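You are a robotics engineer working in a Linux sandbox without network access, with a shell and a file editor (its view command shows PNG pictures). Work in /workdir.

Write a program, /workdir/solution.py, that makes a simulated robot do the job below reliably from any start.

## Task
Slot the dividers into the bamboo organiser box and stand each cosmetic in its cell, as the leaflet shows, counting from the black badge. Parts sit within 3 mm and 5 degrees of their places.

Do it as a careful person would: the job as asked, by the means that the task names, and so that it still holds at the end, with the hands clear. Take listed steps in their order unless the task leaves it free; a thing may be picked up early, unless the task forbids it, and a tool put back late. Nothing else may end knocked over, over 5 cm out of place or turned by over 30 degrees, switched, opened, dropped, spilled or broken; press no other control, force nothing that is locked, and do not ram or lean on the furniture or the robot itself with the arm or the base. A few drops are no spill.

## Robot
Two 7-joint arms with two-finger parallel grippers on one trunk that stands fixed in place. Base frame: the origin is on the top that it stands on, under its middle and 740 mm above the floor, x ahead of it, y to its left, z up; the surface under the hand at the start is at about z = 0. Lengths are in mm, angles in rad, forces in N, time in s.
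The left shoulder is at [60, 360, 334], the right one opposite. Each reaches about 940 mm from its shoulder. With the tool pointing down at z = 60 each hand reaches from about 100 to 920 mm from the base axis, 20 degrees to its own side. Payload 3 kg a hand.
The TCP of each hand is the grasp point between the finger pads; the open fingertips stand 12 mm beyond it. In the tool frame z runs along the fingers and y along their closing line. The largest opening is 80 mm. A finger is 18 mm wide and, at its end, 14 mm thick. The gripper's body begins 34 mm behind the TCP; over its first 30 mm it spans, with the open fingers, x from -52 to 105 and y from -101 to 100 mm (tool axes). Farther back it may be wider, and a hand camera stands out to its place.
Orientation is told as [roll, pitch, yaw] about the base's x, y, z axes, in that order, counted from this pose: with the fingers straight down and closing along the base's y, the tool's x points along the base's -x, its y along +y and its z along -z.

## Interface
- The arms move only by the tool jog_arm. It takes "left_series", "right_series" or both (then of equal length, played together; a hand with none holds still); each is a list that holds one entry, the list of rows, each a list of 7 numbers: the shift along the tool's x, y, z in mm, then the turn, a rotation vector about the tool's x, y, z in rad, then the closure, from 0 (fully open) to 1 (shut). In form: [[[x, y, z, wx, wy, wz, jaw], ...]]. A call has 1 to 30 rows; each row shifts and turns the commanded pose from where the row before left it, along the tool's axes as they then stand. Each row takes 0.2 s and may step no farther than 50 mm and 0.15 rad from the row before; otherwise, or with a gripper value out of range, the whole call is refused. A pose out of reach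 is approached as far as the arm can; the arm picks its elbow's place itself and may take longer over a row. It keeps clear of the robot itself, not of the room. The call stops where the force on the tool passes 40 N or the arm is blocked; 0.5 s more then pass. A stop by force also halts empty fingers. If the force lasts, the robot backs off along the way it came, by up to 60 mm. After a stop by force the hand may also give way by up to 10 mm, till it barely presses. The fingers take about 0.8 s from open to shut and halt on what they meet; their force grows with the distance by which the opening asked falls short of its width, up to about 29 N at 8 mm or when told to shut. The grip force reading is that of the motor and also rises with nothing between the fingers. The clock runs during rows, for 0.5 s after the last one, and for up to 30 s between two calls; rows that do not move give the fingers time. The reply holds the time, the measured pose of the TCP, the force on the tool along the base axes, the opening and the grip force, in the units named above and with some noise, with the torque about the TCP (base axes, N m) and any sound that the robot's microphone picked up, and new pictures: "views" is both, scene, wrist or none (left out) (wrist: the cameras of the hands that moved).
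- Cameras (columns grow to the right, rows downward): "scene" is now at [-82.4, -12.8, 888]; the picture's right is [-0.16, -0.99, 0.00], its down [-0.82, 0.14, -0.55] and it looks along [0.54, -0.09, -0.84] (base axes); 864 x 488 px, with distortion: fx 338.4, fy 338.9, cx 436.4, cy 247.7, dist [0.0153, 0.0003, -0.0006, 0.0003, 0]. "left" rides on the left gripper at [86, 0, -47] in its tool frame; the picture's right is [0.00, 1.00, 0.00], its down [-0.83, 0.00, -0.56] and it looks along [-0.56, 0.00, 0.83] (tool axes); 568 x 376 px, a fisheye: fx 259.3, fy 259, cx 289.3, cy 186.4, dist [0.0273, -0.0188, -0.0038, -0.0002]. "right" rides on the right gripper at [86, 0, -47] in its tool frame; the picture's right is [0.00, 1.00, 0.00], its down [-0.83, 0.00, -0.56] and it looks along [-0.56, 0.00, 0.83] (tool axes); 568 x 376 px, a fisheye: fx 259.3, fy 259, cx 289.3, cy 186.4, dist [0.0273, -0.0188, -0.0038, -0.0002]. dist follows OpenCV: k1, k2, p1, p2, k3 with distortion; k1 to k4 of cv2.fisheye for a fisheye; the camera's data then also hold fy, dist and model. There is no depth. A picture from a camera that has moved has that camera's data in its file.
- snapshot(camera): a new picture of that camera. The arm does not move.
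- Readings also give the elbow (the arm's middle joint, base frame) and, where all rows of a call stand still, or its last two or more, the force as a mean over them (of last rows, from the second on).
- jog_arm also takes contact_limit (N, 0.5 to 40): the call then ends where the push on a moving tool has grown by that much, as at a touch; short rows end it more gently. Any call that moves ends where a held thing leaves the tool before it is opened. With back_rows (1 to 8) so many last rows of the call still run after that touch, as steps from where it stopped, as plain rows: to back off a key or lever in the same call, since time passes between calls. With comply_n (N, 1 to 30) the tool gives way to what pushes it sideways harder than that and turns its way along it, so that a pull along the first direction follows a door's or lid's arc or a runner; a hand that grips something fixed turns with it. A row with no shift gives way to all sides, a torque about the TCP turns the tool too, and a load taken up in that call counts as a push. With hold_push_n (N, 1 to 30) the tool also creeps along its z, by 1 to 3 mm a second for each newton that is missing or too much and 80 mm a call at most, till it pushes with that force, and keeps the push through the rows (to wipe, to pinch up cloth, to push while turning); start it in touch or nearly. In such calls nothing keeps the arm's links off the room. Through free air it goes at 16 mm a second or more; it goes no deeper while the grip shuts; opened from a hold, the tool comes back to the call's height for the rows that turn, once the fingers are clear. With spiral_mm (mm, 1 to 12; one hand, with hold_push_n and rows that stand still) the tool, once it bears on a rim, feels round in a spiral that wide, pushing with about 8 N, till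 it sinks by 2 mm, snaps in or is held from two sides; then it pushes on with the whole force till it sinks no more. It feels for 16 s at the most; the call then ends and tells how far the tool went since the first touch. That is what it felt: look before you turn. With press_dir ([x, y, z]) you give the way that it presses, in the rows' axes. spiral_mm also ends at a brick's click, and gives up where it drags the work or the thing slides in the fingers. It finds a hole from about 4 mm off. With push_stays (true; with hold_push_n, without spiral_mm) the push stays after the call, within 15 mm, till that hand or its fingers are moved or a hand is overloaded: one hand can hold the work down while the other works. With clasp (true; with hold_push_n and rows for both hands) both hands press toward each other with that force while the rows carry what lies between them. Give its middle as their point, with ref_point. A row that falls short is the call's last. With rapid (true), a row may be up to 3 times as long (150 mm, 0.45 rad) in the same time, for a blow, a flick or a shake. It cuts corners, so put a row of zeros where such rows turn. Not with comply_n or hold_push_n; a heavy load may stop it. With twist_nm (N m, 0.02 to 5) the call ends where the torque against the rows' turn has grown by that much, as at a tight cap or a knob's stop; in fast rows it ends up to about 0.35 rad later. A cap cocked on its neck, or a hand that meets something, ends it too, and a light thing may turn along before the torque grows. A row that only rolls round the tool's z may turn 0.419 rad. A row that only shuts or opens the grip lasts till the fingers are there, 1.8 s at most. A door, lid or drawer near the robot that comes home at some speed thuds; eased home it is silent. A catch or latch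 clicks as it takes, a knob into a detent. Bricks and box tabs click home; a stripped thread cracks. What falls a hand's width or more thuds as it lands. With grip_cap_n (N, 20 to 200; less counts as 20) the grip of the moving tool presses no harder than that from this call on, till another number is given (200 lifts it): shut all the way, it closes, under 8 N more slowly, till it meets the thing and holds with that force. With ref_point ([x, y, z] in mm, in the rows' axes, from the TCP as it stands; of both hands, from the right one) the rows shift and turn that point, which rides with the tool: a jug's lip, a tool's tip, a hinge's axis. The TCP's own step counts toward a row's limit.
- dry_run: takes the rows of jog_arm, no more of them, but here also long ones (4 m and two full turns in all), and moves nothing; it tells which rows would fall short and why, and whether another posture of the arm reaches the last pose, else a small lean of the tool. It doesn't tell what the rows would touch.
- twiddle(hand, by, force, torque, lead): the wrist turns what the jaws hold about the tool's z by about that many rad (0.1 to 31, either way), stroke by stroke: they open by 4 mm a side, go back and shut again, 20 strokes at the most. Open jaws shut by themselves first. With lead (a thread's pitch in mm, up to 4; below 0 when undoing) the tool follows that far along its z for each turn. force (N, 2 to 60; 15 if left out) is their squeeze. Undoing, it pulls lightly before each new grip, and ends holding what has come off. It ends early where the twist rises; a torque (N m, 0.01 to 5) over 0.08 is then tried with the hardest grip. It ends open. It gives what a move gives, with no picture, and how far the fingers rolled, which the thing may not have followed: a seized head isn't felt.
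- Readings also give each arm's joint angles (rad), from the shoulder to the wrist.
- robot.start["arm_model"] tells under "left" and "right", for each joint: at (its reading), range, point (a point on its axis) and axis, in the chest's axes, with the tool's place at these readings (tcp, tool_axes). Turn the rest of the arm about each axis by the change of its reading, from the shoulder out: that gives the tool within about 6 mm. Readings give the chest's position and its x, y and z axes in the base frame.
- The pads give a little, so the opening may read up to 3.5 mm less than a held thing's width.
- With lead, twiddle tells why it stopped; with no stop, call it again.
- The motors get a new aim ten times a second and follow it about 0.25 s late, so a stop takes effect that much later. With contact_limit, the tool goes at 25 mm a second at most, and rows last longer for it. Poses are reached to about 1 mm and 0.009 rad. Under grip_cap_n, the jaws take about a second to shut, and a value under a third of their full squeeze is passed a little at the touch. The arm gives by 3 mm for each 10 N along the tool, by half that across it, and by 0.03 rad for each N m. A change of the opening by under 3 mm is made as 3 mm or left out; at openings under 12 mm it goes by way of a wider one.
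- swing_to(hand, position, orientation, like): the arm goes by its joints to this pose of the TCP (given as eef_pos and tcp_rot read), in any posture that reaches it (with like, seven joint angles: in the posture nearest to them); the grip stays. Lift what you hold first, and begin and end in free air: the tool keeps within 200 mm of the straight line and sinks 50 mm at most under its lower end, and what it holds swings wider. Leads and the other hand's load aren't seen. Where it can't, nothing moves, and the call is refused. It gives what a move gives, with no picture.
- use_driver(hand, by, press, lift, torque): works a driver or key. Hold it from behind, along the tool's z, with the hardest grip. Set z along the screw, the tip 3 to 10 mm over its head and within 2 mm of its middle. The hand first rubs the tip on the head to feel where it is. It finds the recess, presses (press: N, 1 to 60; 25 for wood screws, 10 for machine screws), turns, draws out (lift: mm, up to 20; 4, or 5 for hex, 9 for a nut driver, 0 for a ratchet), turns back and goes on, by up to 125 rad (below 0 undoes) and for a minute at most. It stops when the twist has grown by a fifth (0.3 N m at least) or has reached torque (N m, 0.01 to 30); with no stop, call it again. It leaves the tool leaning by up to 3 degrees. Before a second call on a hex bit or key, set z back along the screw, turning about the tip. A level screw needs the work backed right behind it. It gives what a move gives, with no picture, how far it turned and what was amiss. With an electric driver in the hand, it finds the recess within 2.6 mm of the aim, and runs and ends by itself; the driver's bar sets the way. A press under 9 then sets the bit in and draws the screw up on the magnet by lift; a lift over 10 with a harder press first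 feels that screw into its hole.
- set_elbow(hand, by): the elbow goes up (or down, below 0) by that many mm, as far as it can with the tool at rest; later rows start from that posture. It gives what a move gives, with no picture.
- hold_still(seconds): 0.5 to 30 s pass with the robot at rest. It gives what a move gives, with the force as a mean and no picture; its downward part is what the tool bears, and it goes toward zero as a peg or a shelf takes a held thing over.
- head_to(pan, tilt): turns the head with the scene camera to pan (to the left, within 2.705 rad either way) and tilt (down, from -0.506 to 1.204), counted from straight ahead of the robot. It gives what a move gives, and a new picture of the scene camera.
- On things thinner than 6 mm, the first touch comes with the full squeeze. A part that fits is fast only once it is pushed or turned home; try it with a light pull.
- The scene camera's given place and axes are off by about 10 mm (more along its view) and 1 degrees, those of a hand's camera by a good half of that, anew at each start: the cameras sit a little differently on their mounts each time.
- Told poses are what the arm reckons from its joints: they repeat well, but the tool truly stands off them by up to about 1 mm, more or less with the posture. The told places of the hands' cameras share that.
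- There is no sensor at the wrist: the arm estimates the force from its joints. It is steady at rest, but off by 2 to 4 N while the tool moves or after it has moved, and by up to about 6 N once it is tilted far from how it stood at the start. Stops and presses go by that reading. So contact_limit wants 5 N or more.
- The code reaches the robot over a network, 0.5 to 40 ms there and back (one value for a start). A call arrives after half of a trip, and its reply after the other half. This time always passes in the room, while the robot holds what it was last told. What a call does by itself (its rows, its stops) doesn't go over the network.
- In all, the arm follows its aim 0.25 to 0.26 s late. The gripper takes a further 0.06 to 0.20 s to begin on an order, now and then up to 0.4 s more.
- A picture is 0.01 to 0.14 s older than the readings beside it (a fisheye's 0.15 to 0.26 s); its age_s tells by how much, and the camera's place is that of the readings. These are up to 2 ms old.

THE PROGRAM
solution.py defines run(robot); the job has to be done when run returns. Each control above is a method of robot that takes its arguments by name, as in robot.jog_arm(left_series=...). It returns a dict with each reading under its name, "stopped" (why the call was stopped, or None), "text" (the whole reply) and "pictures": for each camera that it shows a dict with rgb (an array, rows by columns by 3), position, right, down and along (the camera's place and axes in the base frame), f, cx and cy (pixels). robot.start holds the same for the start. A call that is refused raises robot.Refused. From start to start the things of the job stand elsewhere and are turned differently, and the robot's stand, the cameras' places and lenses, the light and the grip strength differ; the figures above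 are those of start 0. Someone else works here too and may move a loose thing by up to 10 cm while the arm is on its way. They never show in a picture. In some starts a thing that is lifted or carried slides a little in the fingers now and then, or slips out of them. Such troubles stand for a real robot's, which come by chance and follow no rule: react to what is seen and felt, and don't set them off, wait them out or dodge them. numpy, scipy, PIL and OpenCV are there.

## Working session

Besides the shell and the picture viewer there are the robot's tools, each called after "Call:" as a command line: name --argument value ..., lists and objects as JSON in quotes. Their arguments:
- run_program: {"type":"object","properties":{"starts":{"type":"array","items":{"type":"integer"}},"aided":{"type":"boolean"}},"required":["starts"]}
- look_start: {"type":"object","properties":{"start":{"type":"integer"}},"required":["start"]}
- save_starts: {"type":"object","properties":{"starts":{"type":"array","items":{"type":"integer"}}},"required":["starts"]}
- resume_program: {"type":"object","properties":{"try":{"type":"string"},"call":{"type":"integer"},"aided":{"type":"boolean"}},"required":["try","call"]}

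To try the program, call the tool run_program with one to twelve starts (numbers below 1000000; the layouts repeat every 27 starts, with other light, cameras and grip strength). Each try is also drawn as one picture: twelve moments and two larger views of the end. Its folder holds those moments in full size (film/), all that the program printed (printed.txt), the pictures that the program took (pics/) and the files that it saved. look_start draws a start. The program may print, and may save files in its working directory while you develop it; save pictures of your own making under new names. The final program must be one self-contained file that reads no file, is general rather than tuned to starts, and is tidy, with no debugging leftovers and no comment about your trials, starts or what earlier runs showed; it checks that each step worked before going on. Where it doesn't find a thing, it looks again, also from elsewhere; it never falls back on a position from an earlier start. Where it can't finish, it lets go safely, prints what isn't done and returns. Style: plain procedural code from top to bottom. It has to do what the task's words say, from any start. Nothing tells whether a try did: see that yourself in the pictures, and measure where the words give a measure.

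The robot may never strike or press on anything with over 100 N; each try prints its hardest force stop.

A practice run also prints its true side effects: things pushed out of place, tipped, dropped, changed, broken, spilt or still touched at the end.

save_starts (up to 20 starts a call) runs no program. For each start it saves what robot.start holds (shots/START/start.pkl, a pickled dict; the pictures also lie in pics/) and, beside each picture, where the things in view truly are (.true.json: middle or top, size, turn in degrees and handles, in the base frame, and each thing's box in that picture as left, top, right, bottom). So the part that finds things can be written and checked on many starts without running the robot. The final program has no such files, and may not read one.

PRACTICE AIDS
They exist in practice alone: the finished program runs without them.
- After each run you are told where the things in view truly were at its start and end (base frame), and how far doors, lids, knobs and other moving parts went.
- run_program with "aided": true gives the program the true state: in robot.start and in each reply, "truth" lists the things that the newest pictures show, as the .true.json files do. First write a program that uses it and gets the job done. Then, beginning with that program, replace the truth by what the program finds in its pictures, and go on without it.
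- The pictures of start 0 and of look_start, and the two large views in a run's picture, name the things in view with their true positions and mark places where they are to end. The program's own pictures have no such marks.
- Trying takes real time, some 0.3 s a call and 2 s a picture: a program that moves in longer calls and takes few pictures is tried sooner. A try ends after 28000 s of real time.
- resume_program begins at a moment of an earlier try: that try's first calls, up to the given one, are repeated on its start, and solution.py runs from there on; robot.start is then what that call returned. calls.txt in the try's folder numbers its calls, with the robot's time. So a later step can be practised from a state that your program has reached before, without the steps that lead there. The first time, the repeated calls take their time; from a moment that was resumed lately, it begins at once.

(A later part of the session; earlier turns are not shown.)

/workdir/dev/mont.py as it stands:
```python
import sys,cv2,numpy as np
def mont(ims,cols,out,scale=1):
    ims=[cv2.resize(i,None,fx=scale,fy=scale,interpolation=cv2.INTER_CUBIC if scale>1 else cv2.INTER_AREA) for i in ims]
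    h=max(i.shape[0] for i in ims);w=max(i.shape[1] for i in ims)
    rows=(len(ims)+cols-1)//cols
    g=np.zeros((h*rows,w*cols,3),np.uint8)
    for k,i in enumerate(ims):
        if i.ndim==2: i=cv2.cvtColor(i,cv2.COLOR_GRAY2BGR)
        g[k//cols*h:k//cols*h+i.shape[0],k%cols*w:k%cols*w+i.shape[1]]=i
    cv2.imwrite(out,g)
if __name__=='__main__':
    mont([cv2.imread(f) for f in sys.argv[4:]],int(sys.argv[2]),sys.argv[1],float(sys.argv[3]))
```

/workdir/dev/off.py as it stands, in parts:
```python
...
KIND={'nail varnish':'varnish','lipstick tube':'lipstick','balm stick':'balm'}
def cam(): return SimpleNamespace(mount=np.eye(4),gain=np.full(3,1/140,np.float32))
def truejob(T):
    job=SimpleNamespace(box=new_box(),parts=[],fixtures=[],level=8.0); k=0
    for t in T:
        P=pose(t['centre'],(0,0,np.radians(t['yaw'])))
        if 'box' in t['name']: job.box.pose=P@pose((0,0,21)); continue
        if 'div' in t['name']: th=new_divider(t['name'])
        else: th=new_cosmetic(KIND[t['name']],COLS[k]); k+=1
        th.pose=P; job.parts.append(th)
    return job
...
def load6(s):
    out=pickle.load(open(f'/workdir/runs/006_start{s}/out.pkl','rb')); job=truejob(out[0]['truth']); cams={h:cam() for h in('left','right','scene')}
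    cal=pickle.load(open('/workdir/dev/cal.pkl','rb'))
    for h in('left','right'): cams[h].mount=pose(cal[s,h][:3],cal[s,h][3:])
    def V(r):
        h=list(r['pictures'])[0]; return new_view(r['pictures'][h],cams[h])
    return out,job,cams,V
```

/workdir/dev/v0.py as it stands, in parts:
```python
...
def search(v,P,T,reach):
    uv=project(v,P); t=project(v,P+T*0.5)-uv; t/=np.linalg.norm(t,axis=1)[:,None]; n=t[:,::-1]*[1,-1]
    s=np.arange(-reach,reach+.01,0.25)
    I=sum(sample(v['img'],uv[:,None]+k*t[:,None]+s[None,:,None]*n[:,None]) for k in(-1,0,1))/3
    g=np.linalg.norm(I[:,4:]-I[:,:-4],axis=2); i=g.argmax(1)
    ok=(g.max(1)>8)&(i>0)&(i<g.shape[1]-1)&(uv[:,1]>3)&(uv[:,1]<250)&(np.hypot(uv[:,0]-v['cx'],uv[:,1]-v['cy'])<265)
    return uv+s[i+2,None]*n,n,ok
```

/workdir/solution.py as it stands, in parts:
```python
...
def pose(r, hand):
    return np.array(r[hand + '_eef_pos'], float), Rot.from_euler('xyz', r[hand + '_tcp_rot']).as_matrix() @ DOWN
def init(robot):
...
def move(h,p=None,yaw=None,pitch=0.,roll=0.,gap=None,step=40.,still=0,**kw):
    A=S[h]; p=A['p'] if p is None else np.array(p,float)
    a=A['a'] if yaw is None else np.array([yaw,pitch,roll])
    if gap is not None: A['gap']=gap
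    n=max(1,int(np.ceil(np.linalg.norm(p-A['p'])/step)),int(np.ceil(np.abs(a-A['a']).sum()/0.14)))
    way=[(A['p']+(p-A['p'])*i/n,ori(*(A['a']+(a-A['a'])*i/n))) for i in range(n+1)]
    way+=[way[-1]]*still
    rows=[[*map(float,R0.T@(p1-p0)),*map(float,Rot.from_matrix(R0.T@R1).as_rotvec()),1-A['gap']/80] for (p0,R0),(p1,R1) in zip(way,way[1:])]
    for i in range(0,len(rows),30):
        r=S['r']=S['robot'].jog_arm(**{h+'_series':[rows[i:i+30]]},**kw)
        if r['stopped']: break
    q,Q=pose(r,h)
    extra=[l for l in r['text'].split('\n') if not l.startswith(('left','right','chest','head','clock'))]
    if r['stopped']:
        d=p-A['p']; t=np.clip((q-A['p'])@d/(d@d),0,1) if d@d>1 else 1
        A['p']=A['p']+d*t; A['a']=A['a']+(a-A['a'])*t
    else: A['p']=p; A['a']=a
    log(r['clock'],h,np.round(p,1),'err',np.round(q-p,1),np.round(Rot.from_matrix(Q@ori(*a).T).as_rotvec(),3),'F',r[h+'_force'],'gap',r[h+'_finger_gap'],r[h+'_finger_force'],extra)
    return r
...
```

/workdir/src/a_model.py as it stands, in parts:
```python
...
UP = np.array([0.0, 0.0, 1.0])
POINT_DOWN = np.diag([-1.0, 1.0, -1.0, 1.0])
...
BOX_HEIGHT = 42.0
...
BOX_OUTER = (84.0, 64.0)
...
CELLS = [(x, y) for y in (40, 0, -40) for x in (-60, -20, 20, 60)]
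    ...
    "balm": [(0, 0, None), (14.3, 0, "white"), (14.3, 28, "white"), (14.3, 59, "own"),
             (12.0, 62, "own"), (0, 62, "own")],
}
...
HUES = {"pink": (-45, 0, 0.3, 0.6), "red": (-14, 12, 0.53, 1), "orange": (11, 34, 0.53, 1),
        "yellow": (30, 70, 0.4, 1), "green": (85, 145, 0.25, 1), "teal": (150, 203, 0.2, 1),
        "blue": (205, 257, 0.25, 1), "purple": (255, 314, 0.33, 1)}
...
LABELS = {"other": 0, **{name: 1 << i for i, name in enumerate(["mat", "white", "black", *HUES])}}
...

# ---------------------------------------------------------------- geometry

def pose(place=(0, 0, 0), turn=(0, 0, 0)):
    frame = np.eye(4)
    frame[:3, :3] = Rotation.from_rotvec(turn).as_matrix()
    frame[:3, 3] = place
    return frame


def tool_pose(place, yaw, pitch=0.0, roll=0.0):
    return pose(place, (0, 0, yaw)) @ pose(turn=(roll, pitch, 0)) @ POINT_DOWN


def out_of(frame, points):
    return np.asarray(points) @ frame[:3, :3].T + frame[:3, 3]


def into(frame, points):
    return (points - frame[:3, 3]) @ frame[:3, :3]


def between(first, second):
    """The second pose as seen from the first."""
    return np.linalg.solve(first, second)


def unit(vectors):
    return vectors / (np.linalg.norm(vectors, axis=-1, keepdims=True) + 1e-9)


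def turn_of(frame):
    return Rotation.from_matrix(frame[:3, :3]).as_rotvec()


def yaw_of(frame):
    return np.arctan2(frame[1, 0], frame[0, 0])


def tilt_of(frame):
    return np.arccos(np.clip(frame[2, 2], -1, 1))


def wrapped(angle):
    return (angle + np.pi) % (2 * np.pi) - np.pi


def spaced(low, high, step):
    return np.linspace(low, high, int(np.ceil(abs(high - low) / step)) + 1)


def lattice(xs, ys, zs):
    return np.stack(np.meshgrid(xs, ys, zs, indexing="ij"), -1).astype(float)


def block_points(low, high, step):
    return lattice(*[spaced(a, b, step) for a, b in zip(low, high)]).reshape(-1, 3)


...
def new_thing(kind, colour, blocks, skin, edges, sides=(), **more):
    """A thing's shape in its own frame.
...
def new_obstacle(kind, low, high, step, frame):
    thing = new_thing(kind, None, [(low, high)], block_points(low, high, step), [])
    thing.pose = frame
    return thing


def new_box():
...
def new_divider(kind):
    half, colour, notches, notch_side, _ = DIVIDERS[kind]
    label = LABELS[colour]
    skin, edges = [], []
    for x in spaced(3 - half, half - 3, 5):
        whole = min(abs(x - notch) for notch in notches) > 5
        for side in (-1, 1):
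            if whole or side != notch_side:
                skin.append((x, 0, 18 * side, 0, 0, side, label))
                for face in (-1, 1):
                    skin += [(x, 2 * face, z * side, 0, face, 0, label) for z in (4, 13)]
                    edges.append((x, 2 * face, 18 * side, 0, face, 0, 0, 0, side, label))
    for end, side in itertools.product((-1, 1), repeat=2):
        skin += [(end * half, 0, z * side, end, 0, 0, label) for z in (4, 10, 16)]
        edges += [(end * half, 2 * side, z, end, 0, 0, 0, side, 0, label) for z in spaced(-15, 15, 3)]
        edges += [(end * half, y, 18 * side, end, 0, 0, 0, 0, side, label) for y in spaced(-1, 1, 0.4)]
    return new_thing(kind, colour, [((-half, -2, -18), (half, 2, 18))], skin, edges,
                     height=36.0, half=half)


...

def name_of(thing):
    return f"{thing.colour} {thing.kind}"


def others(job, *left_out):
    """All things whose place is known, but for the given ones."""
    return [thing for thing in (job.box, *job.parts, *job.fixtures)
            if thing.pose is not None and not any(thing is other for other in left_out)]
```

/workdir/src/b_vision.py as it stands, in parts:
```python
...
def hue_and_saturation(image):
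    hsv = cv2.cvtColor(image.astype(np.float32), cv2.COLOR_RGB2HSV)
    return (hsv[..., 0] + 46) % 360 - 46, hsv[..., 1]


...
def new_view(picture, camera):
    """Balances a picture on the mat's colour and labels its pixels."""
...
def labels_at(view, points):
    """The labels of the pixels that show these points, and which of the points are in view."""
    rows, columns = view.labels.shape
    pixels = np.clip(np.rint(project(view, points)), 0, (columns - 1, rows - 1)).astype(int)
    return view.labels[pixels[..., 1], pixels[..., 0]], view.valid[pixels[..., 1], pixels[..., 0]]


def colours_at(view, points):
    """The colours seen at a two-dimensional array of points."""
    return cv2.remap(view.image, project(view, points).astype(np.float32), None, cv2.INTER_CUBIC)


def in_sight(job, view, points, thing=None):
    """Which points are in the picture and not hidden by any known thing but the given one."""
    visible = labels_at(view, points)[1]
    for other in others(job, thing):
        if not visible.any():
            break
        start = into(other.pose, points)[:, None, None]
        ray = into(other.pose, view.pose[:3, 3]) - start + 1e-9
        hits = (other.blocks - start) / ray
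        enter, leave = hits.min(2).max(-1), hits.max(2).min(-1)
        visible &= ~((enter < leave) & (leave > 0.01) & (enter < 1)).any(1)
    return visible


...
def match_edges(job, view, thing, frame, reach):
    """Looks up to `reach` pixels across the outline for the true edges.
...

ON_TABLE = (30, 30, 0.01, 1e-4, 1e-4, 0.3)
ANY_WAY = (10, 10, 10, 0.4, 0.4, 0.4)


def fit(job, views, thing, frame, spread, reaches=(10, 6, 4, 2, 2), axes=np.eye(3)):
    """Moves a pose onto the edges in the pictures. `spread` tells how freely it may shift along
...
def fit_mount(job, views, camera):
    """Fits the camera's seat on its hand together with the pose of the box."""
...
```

View /workdir/dev/m.png

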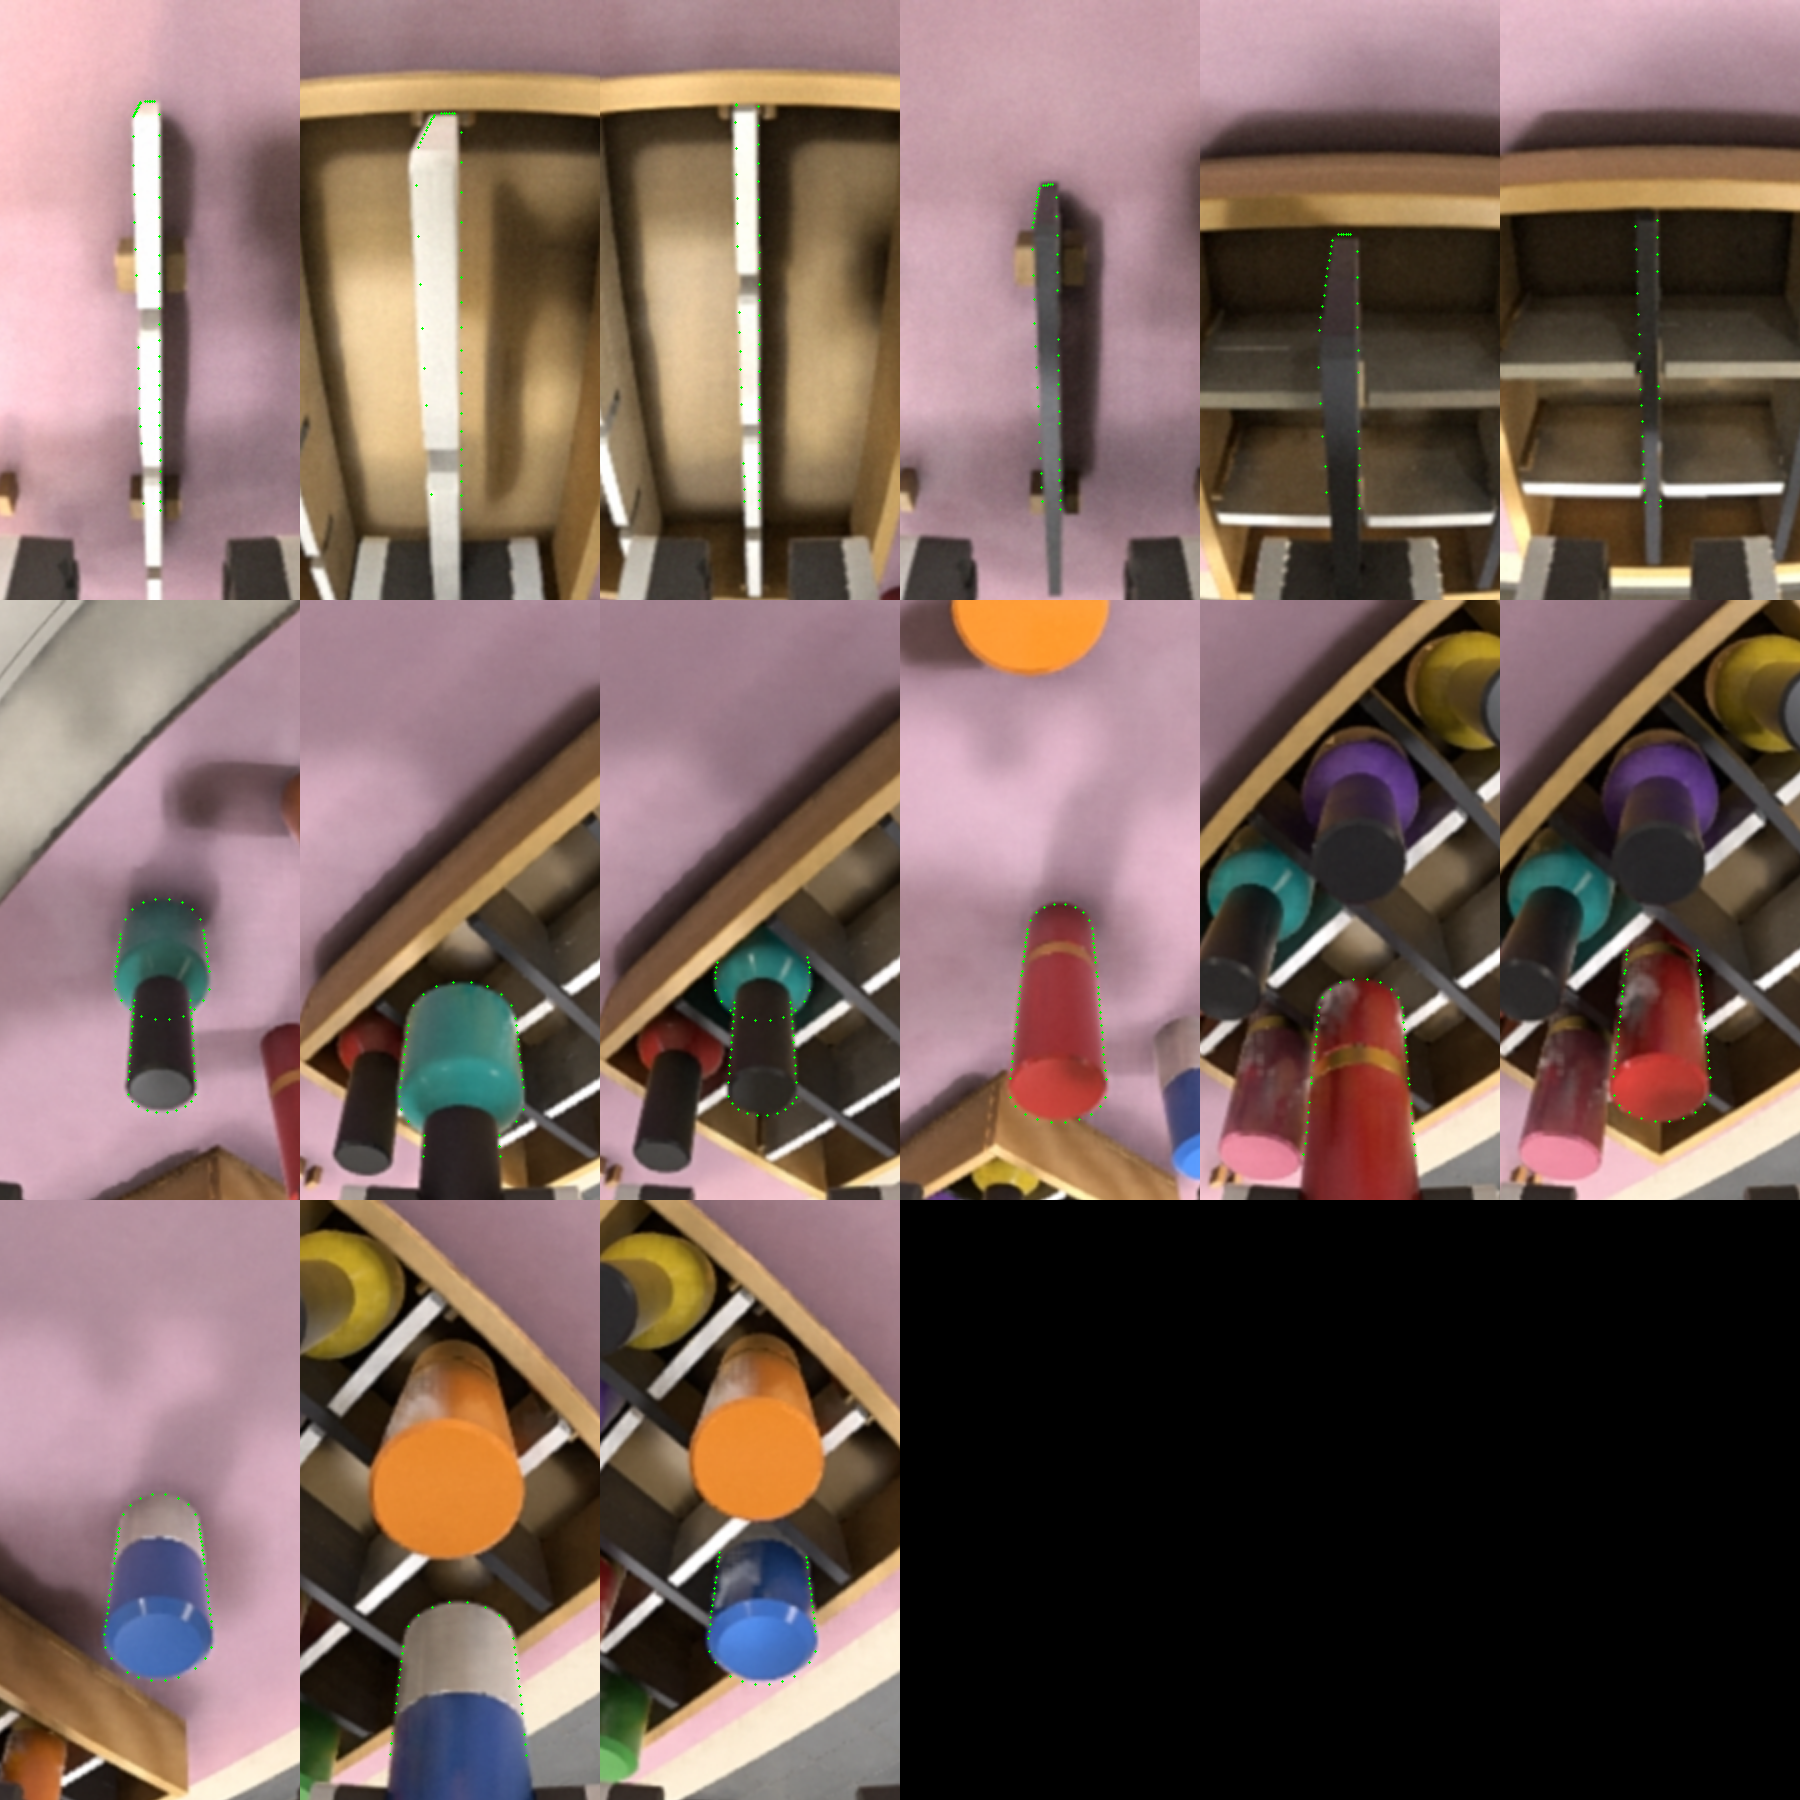

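```bash
cd /workdir && cp dev/t.py dev/acc.py && cat > dev/t.py <<'E'
exec(open('/workdir/dev/off.py').read())
import collections
R=collections.defaultdict(list); ims=[]
for s in (0,10,2,3):
    out,job,cams,V=load6(s)
    for h,tags in (('right',('calib','divhover')),('left',('calib','coshover'))):
      n=0
      for r in out:
        if r['tag'] not in tags or h not in r['pictures']: continue
        v=V(r); n+=1
        if s in(2,3) and n>5: break
        for t in job.parts:
            if h=='left' and 'div' in t.kind: continue
            if np.linalg.norm(t.pose[:3,3]-v.pose[:3,3])>210: continue
            P,A,o,_=match_edges(job,v,t,t.pose,2)
            for p,a,x in zip(into(t.pose,P),A,o):
                x/=np.linalg.norm(a)
                if 'div' in t.kind: k=('end' if abs(p[0])>t.half-.1 else '')+('top' if p[2]>17.9 else 'bot' if p[2]<-17.9 else '')
                else:
                    z=round(p[2]+t.height/2,2); zs=[q[1] for q in PROFILES[t.kind]]; k=f'ring{z}' if z in zs else f'side{min(q for q in zs if q>z)}'
                R[t.kind,k].append(x)
        if 'hover' in r['tag']:
            tcp=np.array(r['state'][h+'_eef_pos']); cur=min(job.parts,key=lambda t:np.linalg.norm(t.pose[:2,3]-tcp[:2])); job.parts=[t for t in job.parts if t is not cur]
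            if s==10 and h=='right' and n in(5,6):
                t=job.parts[0]; G=lattice(np.arange(-82,82,.2),[2*np.sign(into(t.pose,v.pose[:3,3])[1])],np.arange(24,-24,-.2))[:,0].transpose(1,0,2)
                ims.append(np.clip(colours_at(v,out_of(t.pose,G))*(150 if n==5 else 260),0,255).astype(np.uint8)[...,::-1])
for k in sorted(R): print(k,len(R[k]),np.percentile(R[k],[25,50,75]))
mont(ims,2,'/workdir/dev/m.png')
E
python3 dev/t.py
```

```text
('balm', 'ring0.0') 312 [-0.55 -0.22  0.18]
('balm', 'ring59.0') 164 [-0.16  0.15  0.47]
('balm', 'ring62.0') 103 [-0.4  -0.19  0.18]
('balm', 'side28') 593 [-0.66 -0.24  0.25]
('balm', 'side59') 650 [-0.58 -0.26  0.12]
('lipstick', 'ring0.0') 259 [-0.42  0.02  0.43]
('lipstick', 'ring76.0') 180 [-0.51 -0.14  0.29]
('lipstick', 'side24') 389 [-0.62 -0.36  0.1 ]
('lipstick', 'side32') 118 [-0.43 -0.16  0.23]
('lipstick', 'side76') 653 [-0.49 -0.13  0.26]
('long divider', 'bot') 207 [-0.4  -0.07  0.31]
('long divider', 'end') 84 [-0.4  -0.14  0.05]
('long divider', 'endbot') 52 [-0.43 -0.16  0.12]
('long divider', 'top') 119 [-0.04  0.05  0.13]
('short divider', 'bot') 343 [-0.44 -0.04  0.19]
('short divider', 'end') 240 [-0.39 -0.15  0.07]
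('short divider', 'endbot') 108 [-0.83 -0.73 -0.43]
('short divider', 'top') 329 [-0.18  0.04  0.36]
('varnish', 'ring0.0') 150 [-0.72 -0.39 -0.12]
('varnish', 'ring29.0') 133 [-0.45 -0.12  0.14]
('varnish', 'ring74.0') 163 [-0.54 -0.12  0.18]
('varnish', 'side29') 331 [-0.7  -0.35  0.13]
('varnish', 'side74') 417 [-0.22  0.01  0.22]
```

View /workdir/dev/m.png

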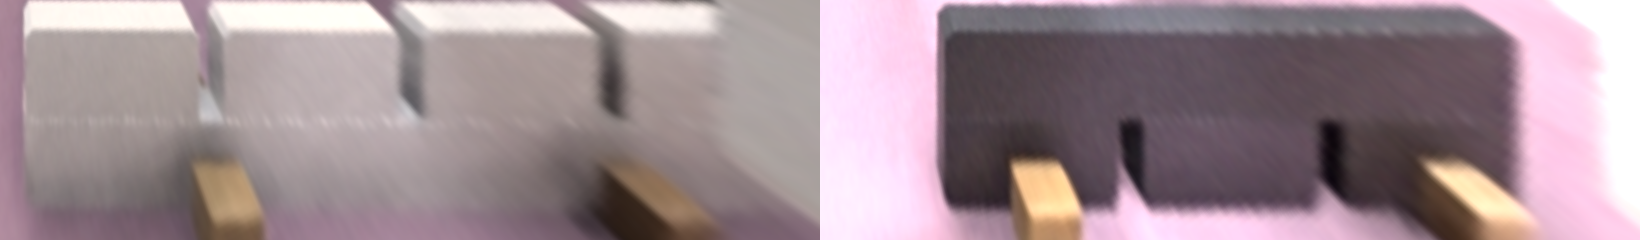

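```bash
cd /workdir && cat > dev/ed.py <<'E'
def sub(f,*pairs):
    p='/workdir/src/'+f; s=open(p).read()
    for a,b in zip(pairs[::2],pairs[1::2]):
        assert s.count(a)==1,(s.count(a),a); s=s.replace(a,b)
    open(p,'w').write(s)
def func(f,name,new):
    import re
    p='/workdir/src/'+f; s=open(p).read()
    m=re.search(r'^def '+name+r'\(.*?(?=^\S|\Z)',s,re.S|re.M); assert m,name
    open(p,'w').write(s[:m.start()]+(new.strip('\n')+'\n\n\n' if new.strip() else '')+s[m.end():])
E
python3 - <<'E'
exec(open('dev/ed.py').read())
s=open('src/a_model.py').read().replace('14.7','14.4').replace('11.7','11.5').replace('14.3','14.0').replace('(14.0, 59,','(14.0, 60,').replace('(12.0, 62','(11.5, 62'); open('src/a_model.py','w').write(s)
sub('a_model.py','''        edges += [(end * half, y, 18 * side, end, 0, 0, 0, 0, side, label) for y in spaced(-1, 1, 0.4)]
''','''        for y in spaced(-1, 1, 0.4):
            edges += [(end * half, y, 16.5 * side, end, 0, 0, end, 0, side, label),
                      (end * (half - 1.5), y, 18 * side, end, 0, side, 0, 0, side, label)]
''','''(job.box, *job.parts, *job.fixtures)''','''(job.box, *job.parts, *job.fixtures, *(arm.hand for arm in job.arms))''',
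'''# ---------------------------------------------------------------- geometry''','''# The hand camera's place in the tool frame, and its line of sight clear of the fingers.
EYE = np.array([86.0, 0.0, -47.0])
SIGHT = np.array([-0.37, 0.0, 0.93])
STRAIGHT_DOWN = 0.38

# How freely a fit may shift along and turn about three axes.
ON_TABLE = (30, 30, 0.01, 1e-4, 1e-4, 0.3)
ANY_WAY = (10, 10, 10, 0.4, 0.4, 0.4)


# ---------------------------------------------------------------- geometry''',
'''def name_of(thing):''','''def hand_blocks(gap):
    """The gripper with its camera and wrist, in the tool frame."""
    blocks = [((-20, -101, -55), (20, 101, -34)), ((-25, -101, -75), (25, 101, -55)),
              ((-31, -101, -105), (31, 101, -75)), ((-52, -18, -92), (-25, 18, -42)),
              ((74, -14, -85), (108, 14, -41)), ((25, -8, -100), (80, 8, -64)),
              ((-52, -52, -280), (52, 52, -105))]
    for thick, low, high in ((14, -8, 12), (17, -13, -8), (21, -19, -13), (26, -34, -19)):
        blocks += [((-9.5, gap / 2, low), (9.5, gap / 2 + thick, high)),
                   ((-9.5, -gap / 2 - thick, low), (9.5, -gap / 2, high))]
    return np.array(blocks, float)


def new_hand():
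    blocks = hand_blocks(36)
    skin = np.vstack([block_points(low, high, max(8, min(high - low) / 3)) for low, high in blocks])
    return new_thing("hand", None, blocks, skin, [])


def name_of(thing):''')
sub('b_vision.py','''ON_TABLE = (30, 30, 0.01, 1e-4, 1e-4, 0.3)
ANY_WAY = (10, 10, 10, 0.4, 0.4, 0.4)


''','','for other in others(job, thing):','for other in others(job, thing, view.camera.hand):')
s=open('dev/off.py').read().replace('np.float32))','np.float32),hand=None)').replace('fixtures=[],','fixtures=[],arms=[],'); open('dev/off.py','w').write(s)
E
cat > src/d_motion.py <<'E'
# ---------------------------------------------------------------- moving the arms

def new_camera(hand=None):
    return SimpleNamespace(mount=np.eye(4), gain=np.full(3, 1 / 140, np.float32), hand=hand)


def new_arm(reply, name, side):
    hand = new_hand()
    hand.pose = told_pose(reply, name)
    return SimpleNamespace(
        name=name, side=side, shoulder=np.array([60.0, 360.0 * side]), hand=hand,
        camera=new_camera(hand), aim=hand.pose, gap=80.0, opening=reply[name + "_finger_gap"],
        load=None, grip=None, held_opening=0.0, rest=tool_pose((400, 470 * side, 350), 0), parked=False)


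def told_pose(reply, name):
    turn = Rotation.from_euler("xyz", reply[name + "_tcp_rot"]).as_rotvec()
    return pose(reply[name + "_eef_pos"], turn) @ POINT_DOWN


def arms_for(job, place):
    return sorted(job.arms, key=lambda arm: np.linalg.norm(place[:2] - arm.shoulder))


def easy_yaw(arm, place):
    """The hand's yaw at which the last joint is in the middle of its range."""
    ahead, aside = place[:2] - arm.shoulder
    return np.arctan2(aside, ahead) - arm.side * np.pi / 4


def to_numbers(arm, frame):
    """A tool pose as place, lean (a rotation vector) and yaw within the last joint's range."""
    lean = unit(np.cross(-UP, frame[:3, 2])) * (np.pi - tilt_of(frame))
    yaw, easy = yaw_of(pose(turn=-lean) @ frame @ POINT_DOWN), easy_yaw(arm, frame[:3, 3])
    return np.r_[frame[:3, 3], lean, easy + wrapped(yaw - easy)]


def wrist_strain(arm, frame):
    return abs(to_numbers(arm, frame)[6] - easy_yaw(arm, frame[:3, 3]))


def path_through(arm, frames, step, turn=0.14):
    path = [frames[0]]
    for start, end in itertools.pairwise(to_numbers(arm, frame) for frame in frames):
        change = end - start
        count = max(np.linalg.norm(change[:3]) / step, (np.linalg.norm(change[3:6]) + abs(change[6])) / turn)
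        for numbers in np.linspace(start, end, int(count) + 2)[1:]:
            path.append(pose(numbers[:3], numbers[3:6]) @ tool_pose((0, 0, 0), numbers[6]))
    return path


def series(arm, path):
    steps = [between(*pair) for pair in itertools.pairwise(path)]
    rows = [np.r_[step[:3, 3], turn_of(step), 1 - arm.gap / 80].tolist() for step in steps]
    return {arm.name + "_series": [rows]}


def can_reach(job, arm, *frames):
    if max(wrist_strain(arm, frame) for frame in frames) > 2.75:
        return False
    path = path_through(arm, [arm.aim, *frames], 200, 0.6)
    try:
        return "fall short" not in job.robot.dry_run(**series(arm, path))["text"]
    except job.robot.Refused:
        return False


def move(job, arm, *frames, gap=None, step=35, touch=None):
    """Moves the hand through the given poses. With `touch` (N) it stops at a contact, and tells
    whether it did. Any other stop, a pose not reached or a lost load is an error."""
    arm.gap = arm.gap if gap is None else gap
    path = path_through(arm, [arm.aim, *frames], step)
    path.append(path[-1])
    options = {"contact_limit": touch} if touch else {}
    for first in range(0, len(path) - 1, 30):
        piece = path[first:first + 31]
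        reply = job.robot.jog_arm(**series(arm, piece), **options)
        arm.hand.pose, arm.opening = told_pose(reply, arm.name), reply[arm.name + "_finger_gap"]
        arm.parked = False
        miss = between(piece[-1], arm.hand.pose)
        astray = bool(reply["stopped"]) or np.linalg.norm(miss[:3, 3]) > 6 or np.linalg.norm(turn_of(miss)) > 0.06
        arm.aim = arm.hand.pose if astray else piece[-1] @ pose(0.3 * miss[:3, 3], 0.3 * turn_of(miss))
        if arm.load:
            part = arm.load
            part.pose = arm.hand.pose @ arm.grip
            if arm.opening < 0.5 * arm.held_opening:
                arm.load, part.last_seen, part.pose = None, part.pose[:3, 3], None
                raise RuntimeError(f"the {name_of(part)} slipped out of the fingers")
        if astray and not touch:
            raise RuntimeError(f"the {arm.name} hand did not get to its aim: {reply['stopped']}")
        if astray:
            return True
    return False


def raised(frame, height):
    return pose(UP * height) @ frame


def backed(frame, distance):
    return frame @ pose(-UP * distance)


def skin_of(things):
    return np.vstack([out_of(thing.pose, thing.skin[:, :3]) for thing in things] + [np.empty((0, 3))])


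def room(points, frame, blocks, enough=30.0):
    """The least distance from the points to the blocks at this pose; below 0 where they overlap."""
    local = into(frame, points)
    local = local[((local > blocks.min((0, 1)) - enough) & (local < blocks.max((0, 1)) + enough)).all(1)]
    for low, high in blocks:
        beyond = np.maximum(low - local, local - high)
        beyond = beyond[(beyond[:, 0] < enough) & (beyond[:, 1] < enough) & (beyond[:, 2] < enough)]
        distances = np.linalg.norm(np.maximum(beyond, 0), axis=1) + np.minimum(beyond.max(1), 0)
        enough = distances.min(initial=enough)
    return enough


def lowest(frame, blocks):
    return frame[2, 3] + (blocks * frame[2, :3]).min(1).sum(1).min()


def is_free(job, arm, points, frame, margin):
    bodies = [(frame, hand_blocks(max(arm.gap, arm.opening)))]
    if arm.load:
        bodies.append((frame @ arm.grip, arm.load.blocks))
    return all(room(points, *body, margin) >= margin and lowest(*body) > job.level + margin for body in bodies)


def travel(job, arm, goal, gap=None):
    """Goes up, over everything on the way, and down to a pose."""
    for other in job.arms:
        if other is not arm and not other.load and goal is not arm.rest:
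            park(job, other)
    points = skin_of(others(job, arm.hand, arm.load))
    start = arm.aim
    for height in max(start[2, 3], goal[2, 3]) + np.arange(0, 300, 12):
        corners = [raised(frame, height - frame[2, 3]) for frame in (start, goal)]
        if all(is_free(job, arm, points, frame, 11) for frame in path_through(arm, corners, 18, 0.18)):
            return move(job, arm, *corners, goal, gap=gap)
    raise RuntimeError(f"no free way for the {arm.name} hand")


def park(job, arm):
    if not arm.parked:
        travel(job, arm, arm.rest)
        arm.parked = True


def snap(job, arm):
    return new_view(job.robot.snapshot(camera=arm.name)["pictures"][arm.name], arm.camera)


def look(job, target, yaw, pitch, distance, roll=0.0, arms=None):
    """Aims a hand camera at a point. Gives a list with that view, or none if no hand gets there."""
    frame = tool_pose(target, yaw, pitch, roll) @ pose(-EYE - distance * SIGHT)
    for arm in arms or arms_for(job, target):
        if is_free(job, arm, skin_of(others(job, *(a.hand for a in job.arms))), frame, 20):
            park(job, job.arms[arm is job.arms[0]])
            if can_reach(job, arm, frame):
                travel(job, arm, frame, gap=60)
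                return [snap(job, arm)]
    return []


E
cat > src/e_setup.py <<'E'
# ---------------------------------------------------------------- the mat, the box and the leaflet

def label_share(views, points, labels):
    """For each point, the share of the views showing it in which it has its label."""
    hits = count = 0
    for view in views:
        seen, valid = labels_at(view, points)
        hits, count = hits + (valid & (seen & labels > 0)), count + valid
    return hits / np.maximum(count, min(len(views), 3))


def table_grid(height, step):
    return lattice(np.arange(0, 1000, step), np.arange(-750, 750, step), [height])[:, :, 0]


def spot_mat(job, views):
    """Finds the mat. Its frame has x along its length and y toward the robot."""
    grid = table_grid(job.level, 4)
    mask = ndimage.binary_opening(label_share(views, grid, LABELS["mat"]) > 0.4, iterations=2)
    patches, count = ndimage.label(ndimage.binary_dilation(mask, iterations=3))
    if not count:
        return False
    largest = mask & (patches == np.bincount(patches[mask]).argmax())
    middle, size, angle = cv2.minAreaRect(grid[largest][:, :2].astype(np.float32))
    if min(size) < 200:
        return False
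    yaw = (np.radians(angle) + (size[0] < size[1]) * np.pi / 2) % np.pi
    job.mat, job.mat_half = pose((*middle, job.level), (0, 0, yaw)), np.sort(size)[::-1] / 2
    return True


def on_mat(job, points, margin):
    return (np.abs(into(job.mat, points)[..., :2]) < job.mat_half + margin).all(-1)


def spot_box(job, views):
    """The rough pose of the box: a bamboo-coloured frame with no bamboo round it."""
    step = 3
    grid = table_grid(job.level + BOX_HEIGHT, step)
    bamboo = count = 0
    for view in views:
        colours, valid = colours_at(view, grid), labels_at(view, grid)[1]
        warmth = (colours[..., 1] - colours[..., 2]) / (np.abs(colours).mean(-1) + 0.05)
        bamboo, count = bamboo + valid * np.clip((warmth - 0.08) / 0.12, 0, 1), count + valid
    bamboo = bamboo / np.maximum(count, 1)
    window = lattice(*[np.arange(-120, 121, step)] * 2, [0])[:, :, 0]
    best, frame = 0.4, None
    for yaw in np.arange(0, np.pi, 0.05):
        beyond = (np.abs(into(pose(turn=(0, 0, yaw)), window)[..., :2]) - BOX_OUTER).max(-1)
        wall, outside = (beyond > -9) & (beyond <= 0), (beyond > 0) & (beyond < 10)
        score = cv2.filter2D(bamboo, -1, wall / wall.sum() - outside / outside.sum()) * on_mat(job, grid, 40)
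        if score.max() > best:
            best, frame = score.max(), pose(grid.reshape(-1, 3)[score.argmax()], (0, 0, yaw))
    return frame


def find_workplace(job):
    """Finds the mat and the box with the head camera, or else with the hand cameras."""
    for arm in job.arms:
        park(job, arm)
    for pan, tilt in ((None, None), (0, 1.0), (0.5, 0.95), (-0.5, 0.95)):
        reply = job.robot.snapshot(camera="scene") if pan is None else job.robot.head_to(pan=pan, tilt=tilt)
        views = [new_view(reply["pictures"]["scene"], new_camera())]
        job.box.pose = spot_box(job, views) if spot_mat(job, views) else None
        if job.box.pose is not None:
            return
    views = [view for y in (-250, 0, 250) for x in (420, 580)
             for view in look(job, np.array([x, y, job.level]), 0, 0.25, 420)]
    job.box.pose = spot_box(job, views) if views and spot_mat(job, views) else None
    if job.box.pose is None:
        raise RuntimeError("the box was not found")


def calibrate(job, arm):
    """Learns how the hand's camera sits from views all round the box."""
    box = job.box
    for attempt in range(3):
        easy = easy_yaw(arm, box.pose[:3, 3]) + 0.2 * attempt
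        views = look(job, box.pose[:3, 3], easy - 1.6, 0.3, 240 + 40 * attempt, arms=[arm])
        rough = spot_box(job, views) if views else None
        if rough is None:
            find_workplace(job)
            continue
        box.pose = rough
        for turn, pitch, distance, roll in ((-0.8, 0, 150, 0.3), (0, 0.5, 180, -0.3), (0.4, 0.4, 200, 0.3),
                                            (0.8, -0.1, 150, 0), (1.6, 0.15, 200, 0)):
            views += look(job, rough[:3, 3], easy + turn, pitch, distance, roll, [arm])
        fit_mount(job, views, arm.camera)
        if len(views) >= 4 and all(fit(job, [view], box, box.pose, FIXED, [2])[1] > 0.7 for view in views):
            return box.pose[2, 3]
        arm.camera.mount, box.pose = np.eye(4), rough
    raise RuntimeError(f"the {arm.name} camera could not be calibrated")


def find_badge(job):
    """Turns the box's frame so that the badge is on its -y wall."""
    box = job.box
    for pitch, turn in ((-0.2, 0), (-0.35, 0.4), (-0.1, -0.4), (0, 0)):
        contrast = {}
        for side in (-1, 1):
            wall = out_of(box.pose, lattice(np.arange(-50, 51, 2), [side * BOX_OUTER[1]], [-23, -20, -17])[:, 0])
            middle, flanks = np.abs(np.arange(-50, 51, 2)) < 20, np.abs(np.arange(-50, 51, 2)) > 28
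            for view in look(job, wall.mean((0, 1)), yaw_of(box.pose) - side * np.pi / 2 + turn, pitch, 210):
                colours = colours_at(view, wall).mean(1)
                warmth, visible = colours[:, 1] - colours[:, 2], in_sight(job, view, wall[:, 1], box)
                if min((visible & middle).sum(), (visible & flanks).sum()) > 4:
                    contrast[side] = 1 - np.median(warmth[visible & middle]) / max(
                        np.median(warmth[visible & flanks]), 0.02)
        marked = [side for side in (-1, 1) if contrast.get(side, 0.45) > contrast.get(-side, 0.45) + 0.3]
        if marked:
            box.pose = box.pose @ pose(turn=(0, 0, np.pi * (marked[0] > 0)))
            return
    raise RuntimeError("the badge was not found")


def read_cell(cell, floor):
    """What a cell of the leaflet's plan shows, from its colours by radius (half mm steps)."""
    middle = np.median(cell[:11], axis=0)
    if np.linalg.norm(middle - floor) < 0.2 * np.linalg.norm(floor):
        return None
    if middle.max() < 0.62 * floor.max():
        kind, paint = "varnish", np.median(cell[21:26], axis=0)
    else:
        share = (cell - floor) @ (middle - floor) / np.sum((middle - floor) ** 2)
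        kind, paint = "balm" if np.sum(share > 0.5) / 2 > 12.8 else "lipstick", middle
    hue, saturation = (value.item() for value in hue_and_saturation(paint[None, None]))
    return kind, min(HUES, key=lambda name: abs(hue - np.mean(HUES[name][:2])) + 100 * max(
        saturation - HUES[name][3], HUES[name][2] - saturation, 0))


def read_plan(view, sheet):
    """Looks near the given plane for the drawing of the box from above, which has the badge's
    wall at the bottom. Gives the contents of the cells and the drawing's corners, or None."""
    step = 0.6
    grid = out_of(sheet, lattice(np.arange(-450, 450, step), np.arange(330, -60, -step), [0])[:, :, 0])
    grid = grid.transpose(1, 0, 2)
    image, valid = np.maximum(colours_at(view, grid), 0), labels_at(view, grid)[1]
    paper = cv2.blur(cv2.dilate(cv2.blur(image.min(-1), (9, 9)), np.ones((121, 121))), (61, 61))
    ink = ndimage.binary_closing((image.min(-1) < 0.6 * paper) | ~valid, iterations=2)
    ink = cv2.morphologyEx(ink.astype(np.uint8), cv2.MORPH_OPEN, np.ones((9, 9)))
    target = np.float32([(-1, 1), (1, 1), (1, -1), (-1, -1)]) * np.float32(BOX_OUTER)
    angles, radii = np.arange(32) * np.pi / 16, np.arange(0.25, 17.5, 0.5)
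    discs = np.array(CELLS)[:, None, None] + radii[:, None, None] * np.c_[np.cos(angles), np.sin(angles)]
    for contour in cv2.findContours(ink, cv2.RETR_LIST, cv2.CHAIN_APPROX_NONE)[0]:
        if not 2000 < cv2.contourArea(contour) * step ** 2 < 16000:
            continue
        corners = quadrilateral(contour[:, 0])
        if corners is None:
            continue
        warp = cv2.getPerspectiveTransform(target, corners)
        pixels = cv2.perspectiveTransform(discs.reshape(len(CELLS), -1, 2), warp).astype(np.float32)
        colours = cv2.remap(image, pixels, None, cv2.INTER_LINEAR).reshape(*discs.shape[:3], 3)
        cells = np.median(colours, axis=2)
        floor = np.median(colours[:, -1, 4::8], axis=(0, 1))
        unevenness = np.abs(colours - cells[:, :, None])[:, 6:12].mean() / floor.mean()
        plan = [read_cell(cell, floor) for cell in cells]
        if unevenness < 0.1 and len(set(plan)) > len(CELLS) / 2:
            return plan, out_of(sheet, np.c_[corners * (step, -step) + (-450, 330), np.zeros(4)])
    return None


def quadrilateral(contour):
    """The corners of a contour with four straight sides, clockwise from the top left, or None."""
    rough = contour[[np.argmax(contour @ way) for way in ((-1, -1), (1, -1), (1, 1), (-1, 1))]]
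    lines, straight = [], 0
    for start, end in zip(rough, np.roll(rough, -1, axis=0)):
        near = contour[np.abs((contour - start) @ (unit(end - start)[::-1] * (1, -1))) < 4]
        along_x, along_y, x, y = cv2.fitLine(near.astype(np.float32), cv2.DIST_L1, 0, 0.01, 0.01).ravel()
        lines.append((along_y, -along_x, along_x * y - along_y * x))
        straight += len(near)
    corners = np.cross(np.roll(lines, 1, axis=0), lines)
    if straight < 0.75 * len(contour) or np.abs(corners[:, 2]).min() < 0.8:
        return None
    return (corners[:, :2] / corners[:, 2:]).astype(np.float32)


def crossing(eyes, points):
    """The point nearest to the rays from the eyes through the points."""
    across = [np.eye(3) - np.outer(ray, ray) for ray in unit(np.array(points) - eyes)]
    return np.linalg.solve(sum(across), sum(matrix @ eye for matrix, eye in zip(across, eyes)))


def read_leaflet(job):
    """Looks along the mat's edges for the leaflet and reads its plan, until two views agree."""
    for side, share in itertools.product((1, -1), (0.4, 0, -0.4, 0.75, -0.75)):
        edge = job.mat @ pose((0, side * (job.mat_half[1] + 30), 0), (0, 0, np.pi * (side < 0)))
        sheet, facing = edge @ pose(turn=(1.03, 0, 0)), yaw_of(edge) + np.pi / 2
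        first = look(job, out_of(sheet, (share * job.mat_half[0], 90, 0)), facing, -0.45, 280)
        seen = read_plan(first[0], sheet) if first else None
        if not seen:
            continue
        readings = []
        for turn in (-0.3, 0.3, 0, -0.15, 0.15):
            for view in look(job, seen[1].mean(0), facing + turn, -0.45, 200):
                plan, corners = read_plan(view, sheet) or (None, None)
                readings.append((plan, view.pose[:3, 3], corners))
                _, eyes, outlines = zip(*[reading for reading in readings if reading[0] == plan])
                if plan and len(eyes) == 2:
                    add_leaflet(job, np.array([crossing(np.array(eyes), pair) for pair in zip(*outlines)]))
                    return plan
    raise RuntimeError("the leaflet could not be read")


def add_leaflet(job, corners):
    """Makes an obstacle of the sheet that has its plan at these corners."""
    along = (corners[1] + corners[2] - corners[0] - corners[3]) * (1, 1, 0)
    slope = np.arcsin(unit(corners[0] + corners[1] - corners[2] - corners[3])[2])
    frame = pose(corners.mean(0), (0, 0, np.arctan2(along[1], along[0]))) @ pose(turn=(slope, 0, 0))
    job.fixtures.append(new_obstacle("leaflet", (-380, -75, -4), (70, 255, 8), 12, frame))


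def overview(job, shift=0.0):
    """Pictures of the whole mat from above."""
    views = []
    for i, share in enumerate((0.75, 0.35, -0.2, -0.7)):
        target = out_of(job.mat, (share * job.mat_half[0] + 100 * shift, 0, 25))
        for pitch in (-0.05, 0.55)[::(-1) ** i]:
            views += look(job, target, yaw_of(job.mat) - np.pi / 2 + shift, pitch, 290)
    return views


E
cat > src/y_run.py <<'E'
def run(robot):
    job = SimpleNamespace(robot=robot, box=new_box(), parts=[], fixtures=[], level=5.0,
                          arms=[new_arm(robot.start, "left", 1), new_arm(robot.start, "right", -1)])
    find_workplace(job)
    job.box.pose[2, 3] = np.mean([calibrate(job, arm) for arm in job.arms])
    job.level = job.box.pose[2, 3] - BOX_HEIGHT
    for f in (find_badge, read_leaflet, overview):
        try: f(job)
        except RuntimeError as e: print(e)
E
cat > src/z_dev.py <<'E'


# ---- development hooks
import pickle, sys, time, traceback
np.set_printoptions(precision=2, suppress=True, linewidth=200)
DEV = SimpleNamespace(pics=[], job=None, n=0, clock=0, truth=None, depth=0)
def log(*a):
    with open('log.txt', 'a') as f: print(f'{DEV.n:4d}', *a, file=f)
def brief(x):
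    if isinstance(x, np.ndarray) and x.shape == (4, 4): return f'<{x[:3,3].round(1)} y{np.degrees(yaw_of(x)):.1f} t{np.degrees(tilt_of(x)):.1f}>'
    if isinstance(x, SimpleNamespace):
        return name_of(x) if hasattr(x, 'kind') else getattr(x, 'name', 'v' if hasattr(x, 'told') else '' if hasattr(x, 'robot') else ' '.join(f'{k}={brief(v)}' for k, v in vars(x).items()))
    if isinstance(x, (list, tuple)): return '(' + ','.join(brief(y) for y in x[:12]) + ')'
    if isinstance(x, float): return f'{x:.2f}'
    if isinstance(x, np.ndarray) and x.size > 7: return 'arr'
    return str(x)
def traced(name):
    f = globals()[name]
    def g(*a, **k):
        if a and hasattr(a[0], 'robot'): DEV.job = a[0]
        t = time.process_time()
        try: r = f(*a, **k)
        except RuntimeError as e:
            if not hasattr(e, 'seen'): log('ERR', name, e); e.seen = 1
            raise
        log(name, brief(a[1:]), '->', brief(r), f'{time.process_time()-t:.1f}s'); return r
    globals()[name] = g
for _n in TRACE:
    if _n in globals(): traced(_n)
def jobstate():
    j = DEV.job
    if j is None: return None
    return dict(level=j.level, mat=getattr(j, 'mat', None), mat_half=getattr(j, 'mat_half', None), box=None if j.box.pose is None else j.box.pose.copy(),
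                parts=[(t.kind, t.colour, t.pose, t.goal, t.placed) for t in j.parts], fixtures=[(t.kind, t.blocks, t.pose) for t in j.fixtures],
                arms={a.name: (a.hand.pose, a.camera.mount, a.grip if a.load else None) for a in j.arms})
class Spy:
    def __init__(s, robot): s.r = robot; s.start = robot.start; s.Refused = robot.Refused
    def __getattr__(s, name):
        def call(**k):
            r = getattr(s.r, name)(**k); DEV.n += 1
            stack = [f.name for f in traceback.extract_stack() if f.name in globals() and f.name not in ('run',)]
            if r.get('pictures'):
                DEV.truth = r.get('truth')
                DEV.pics.append(dict(n=DEV.n, stack=stack, pictures={c: {a: b for a, b in p.items() if a != 'rgb'} for c, p in r['pictures'].items()}, truth=r.get('truth'), job=jobstate()))
            if name == 'dry_run' and 'fall short' in r['text']: log('  dry', stack[-2], r['text'][:110].replace('\n', ' '))
            if name == 'jog_arm':
                DEV.clock = r['clock']; h = 'left' if 'left_series' in k else 'right'
                with open('moves.txt', 'a') as f: print(DEV.n, r['clock'], '/'.join(stack[-4:-1]), h, len(k[h + '_series'][0]), r[h + '_eef_pos'], r[h + '_tcp_rot'], r[h + '_force'], r[h + '_finger_gap'], (r['stopped'] or '')[:70], file=f)
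            return r
        return call
_run = run
def run(robot):
    t = time.process_time()
    try: _run(Spy(robot))
    except Exception: log(traceback.format_exc()); print(traceback.format_exc()[-600:])
    finally:
        log('END clock', DEV.clock, 'cpu', round(time.process_time() - t), 'pics', len(DEV.pics))
        pickle.dump(dict(pics=DEV.pics, truth=robot.start.get('truth'), job=jobstate()), open('out.pkl', 'wb'))
E
cat > dev/build.sh <<'E'
#!/bin/bash
# build.sh [final | extra dev files]
cd /workdir
if [ "$1" = final ]; then cat src/[a-y]_*.py > solution.py
else ( cat src/[a-y]_*.py; echo; echo "TRACE = '''$(cat dev/trace.txt)'''.split()"; cat src/z_dev.py "$@" ) > solution.py; fi
python3 -c "import ast;ast.parse(open('solution.py').read())" && wc -l solution.py
E
chmod +x dev/build.sh; echo "spot_mat spot_box calibrate find_badge read_plan read_leaflet" > dev/trace.txt; dev/build.sh; python3 --version
```

```text
894 solution.py
Python 3.13.15
```

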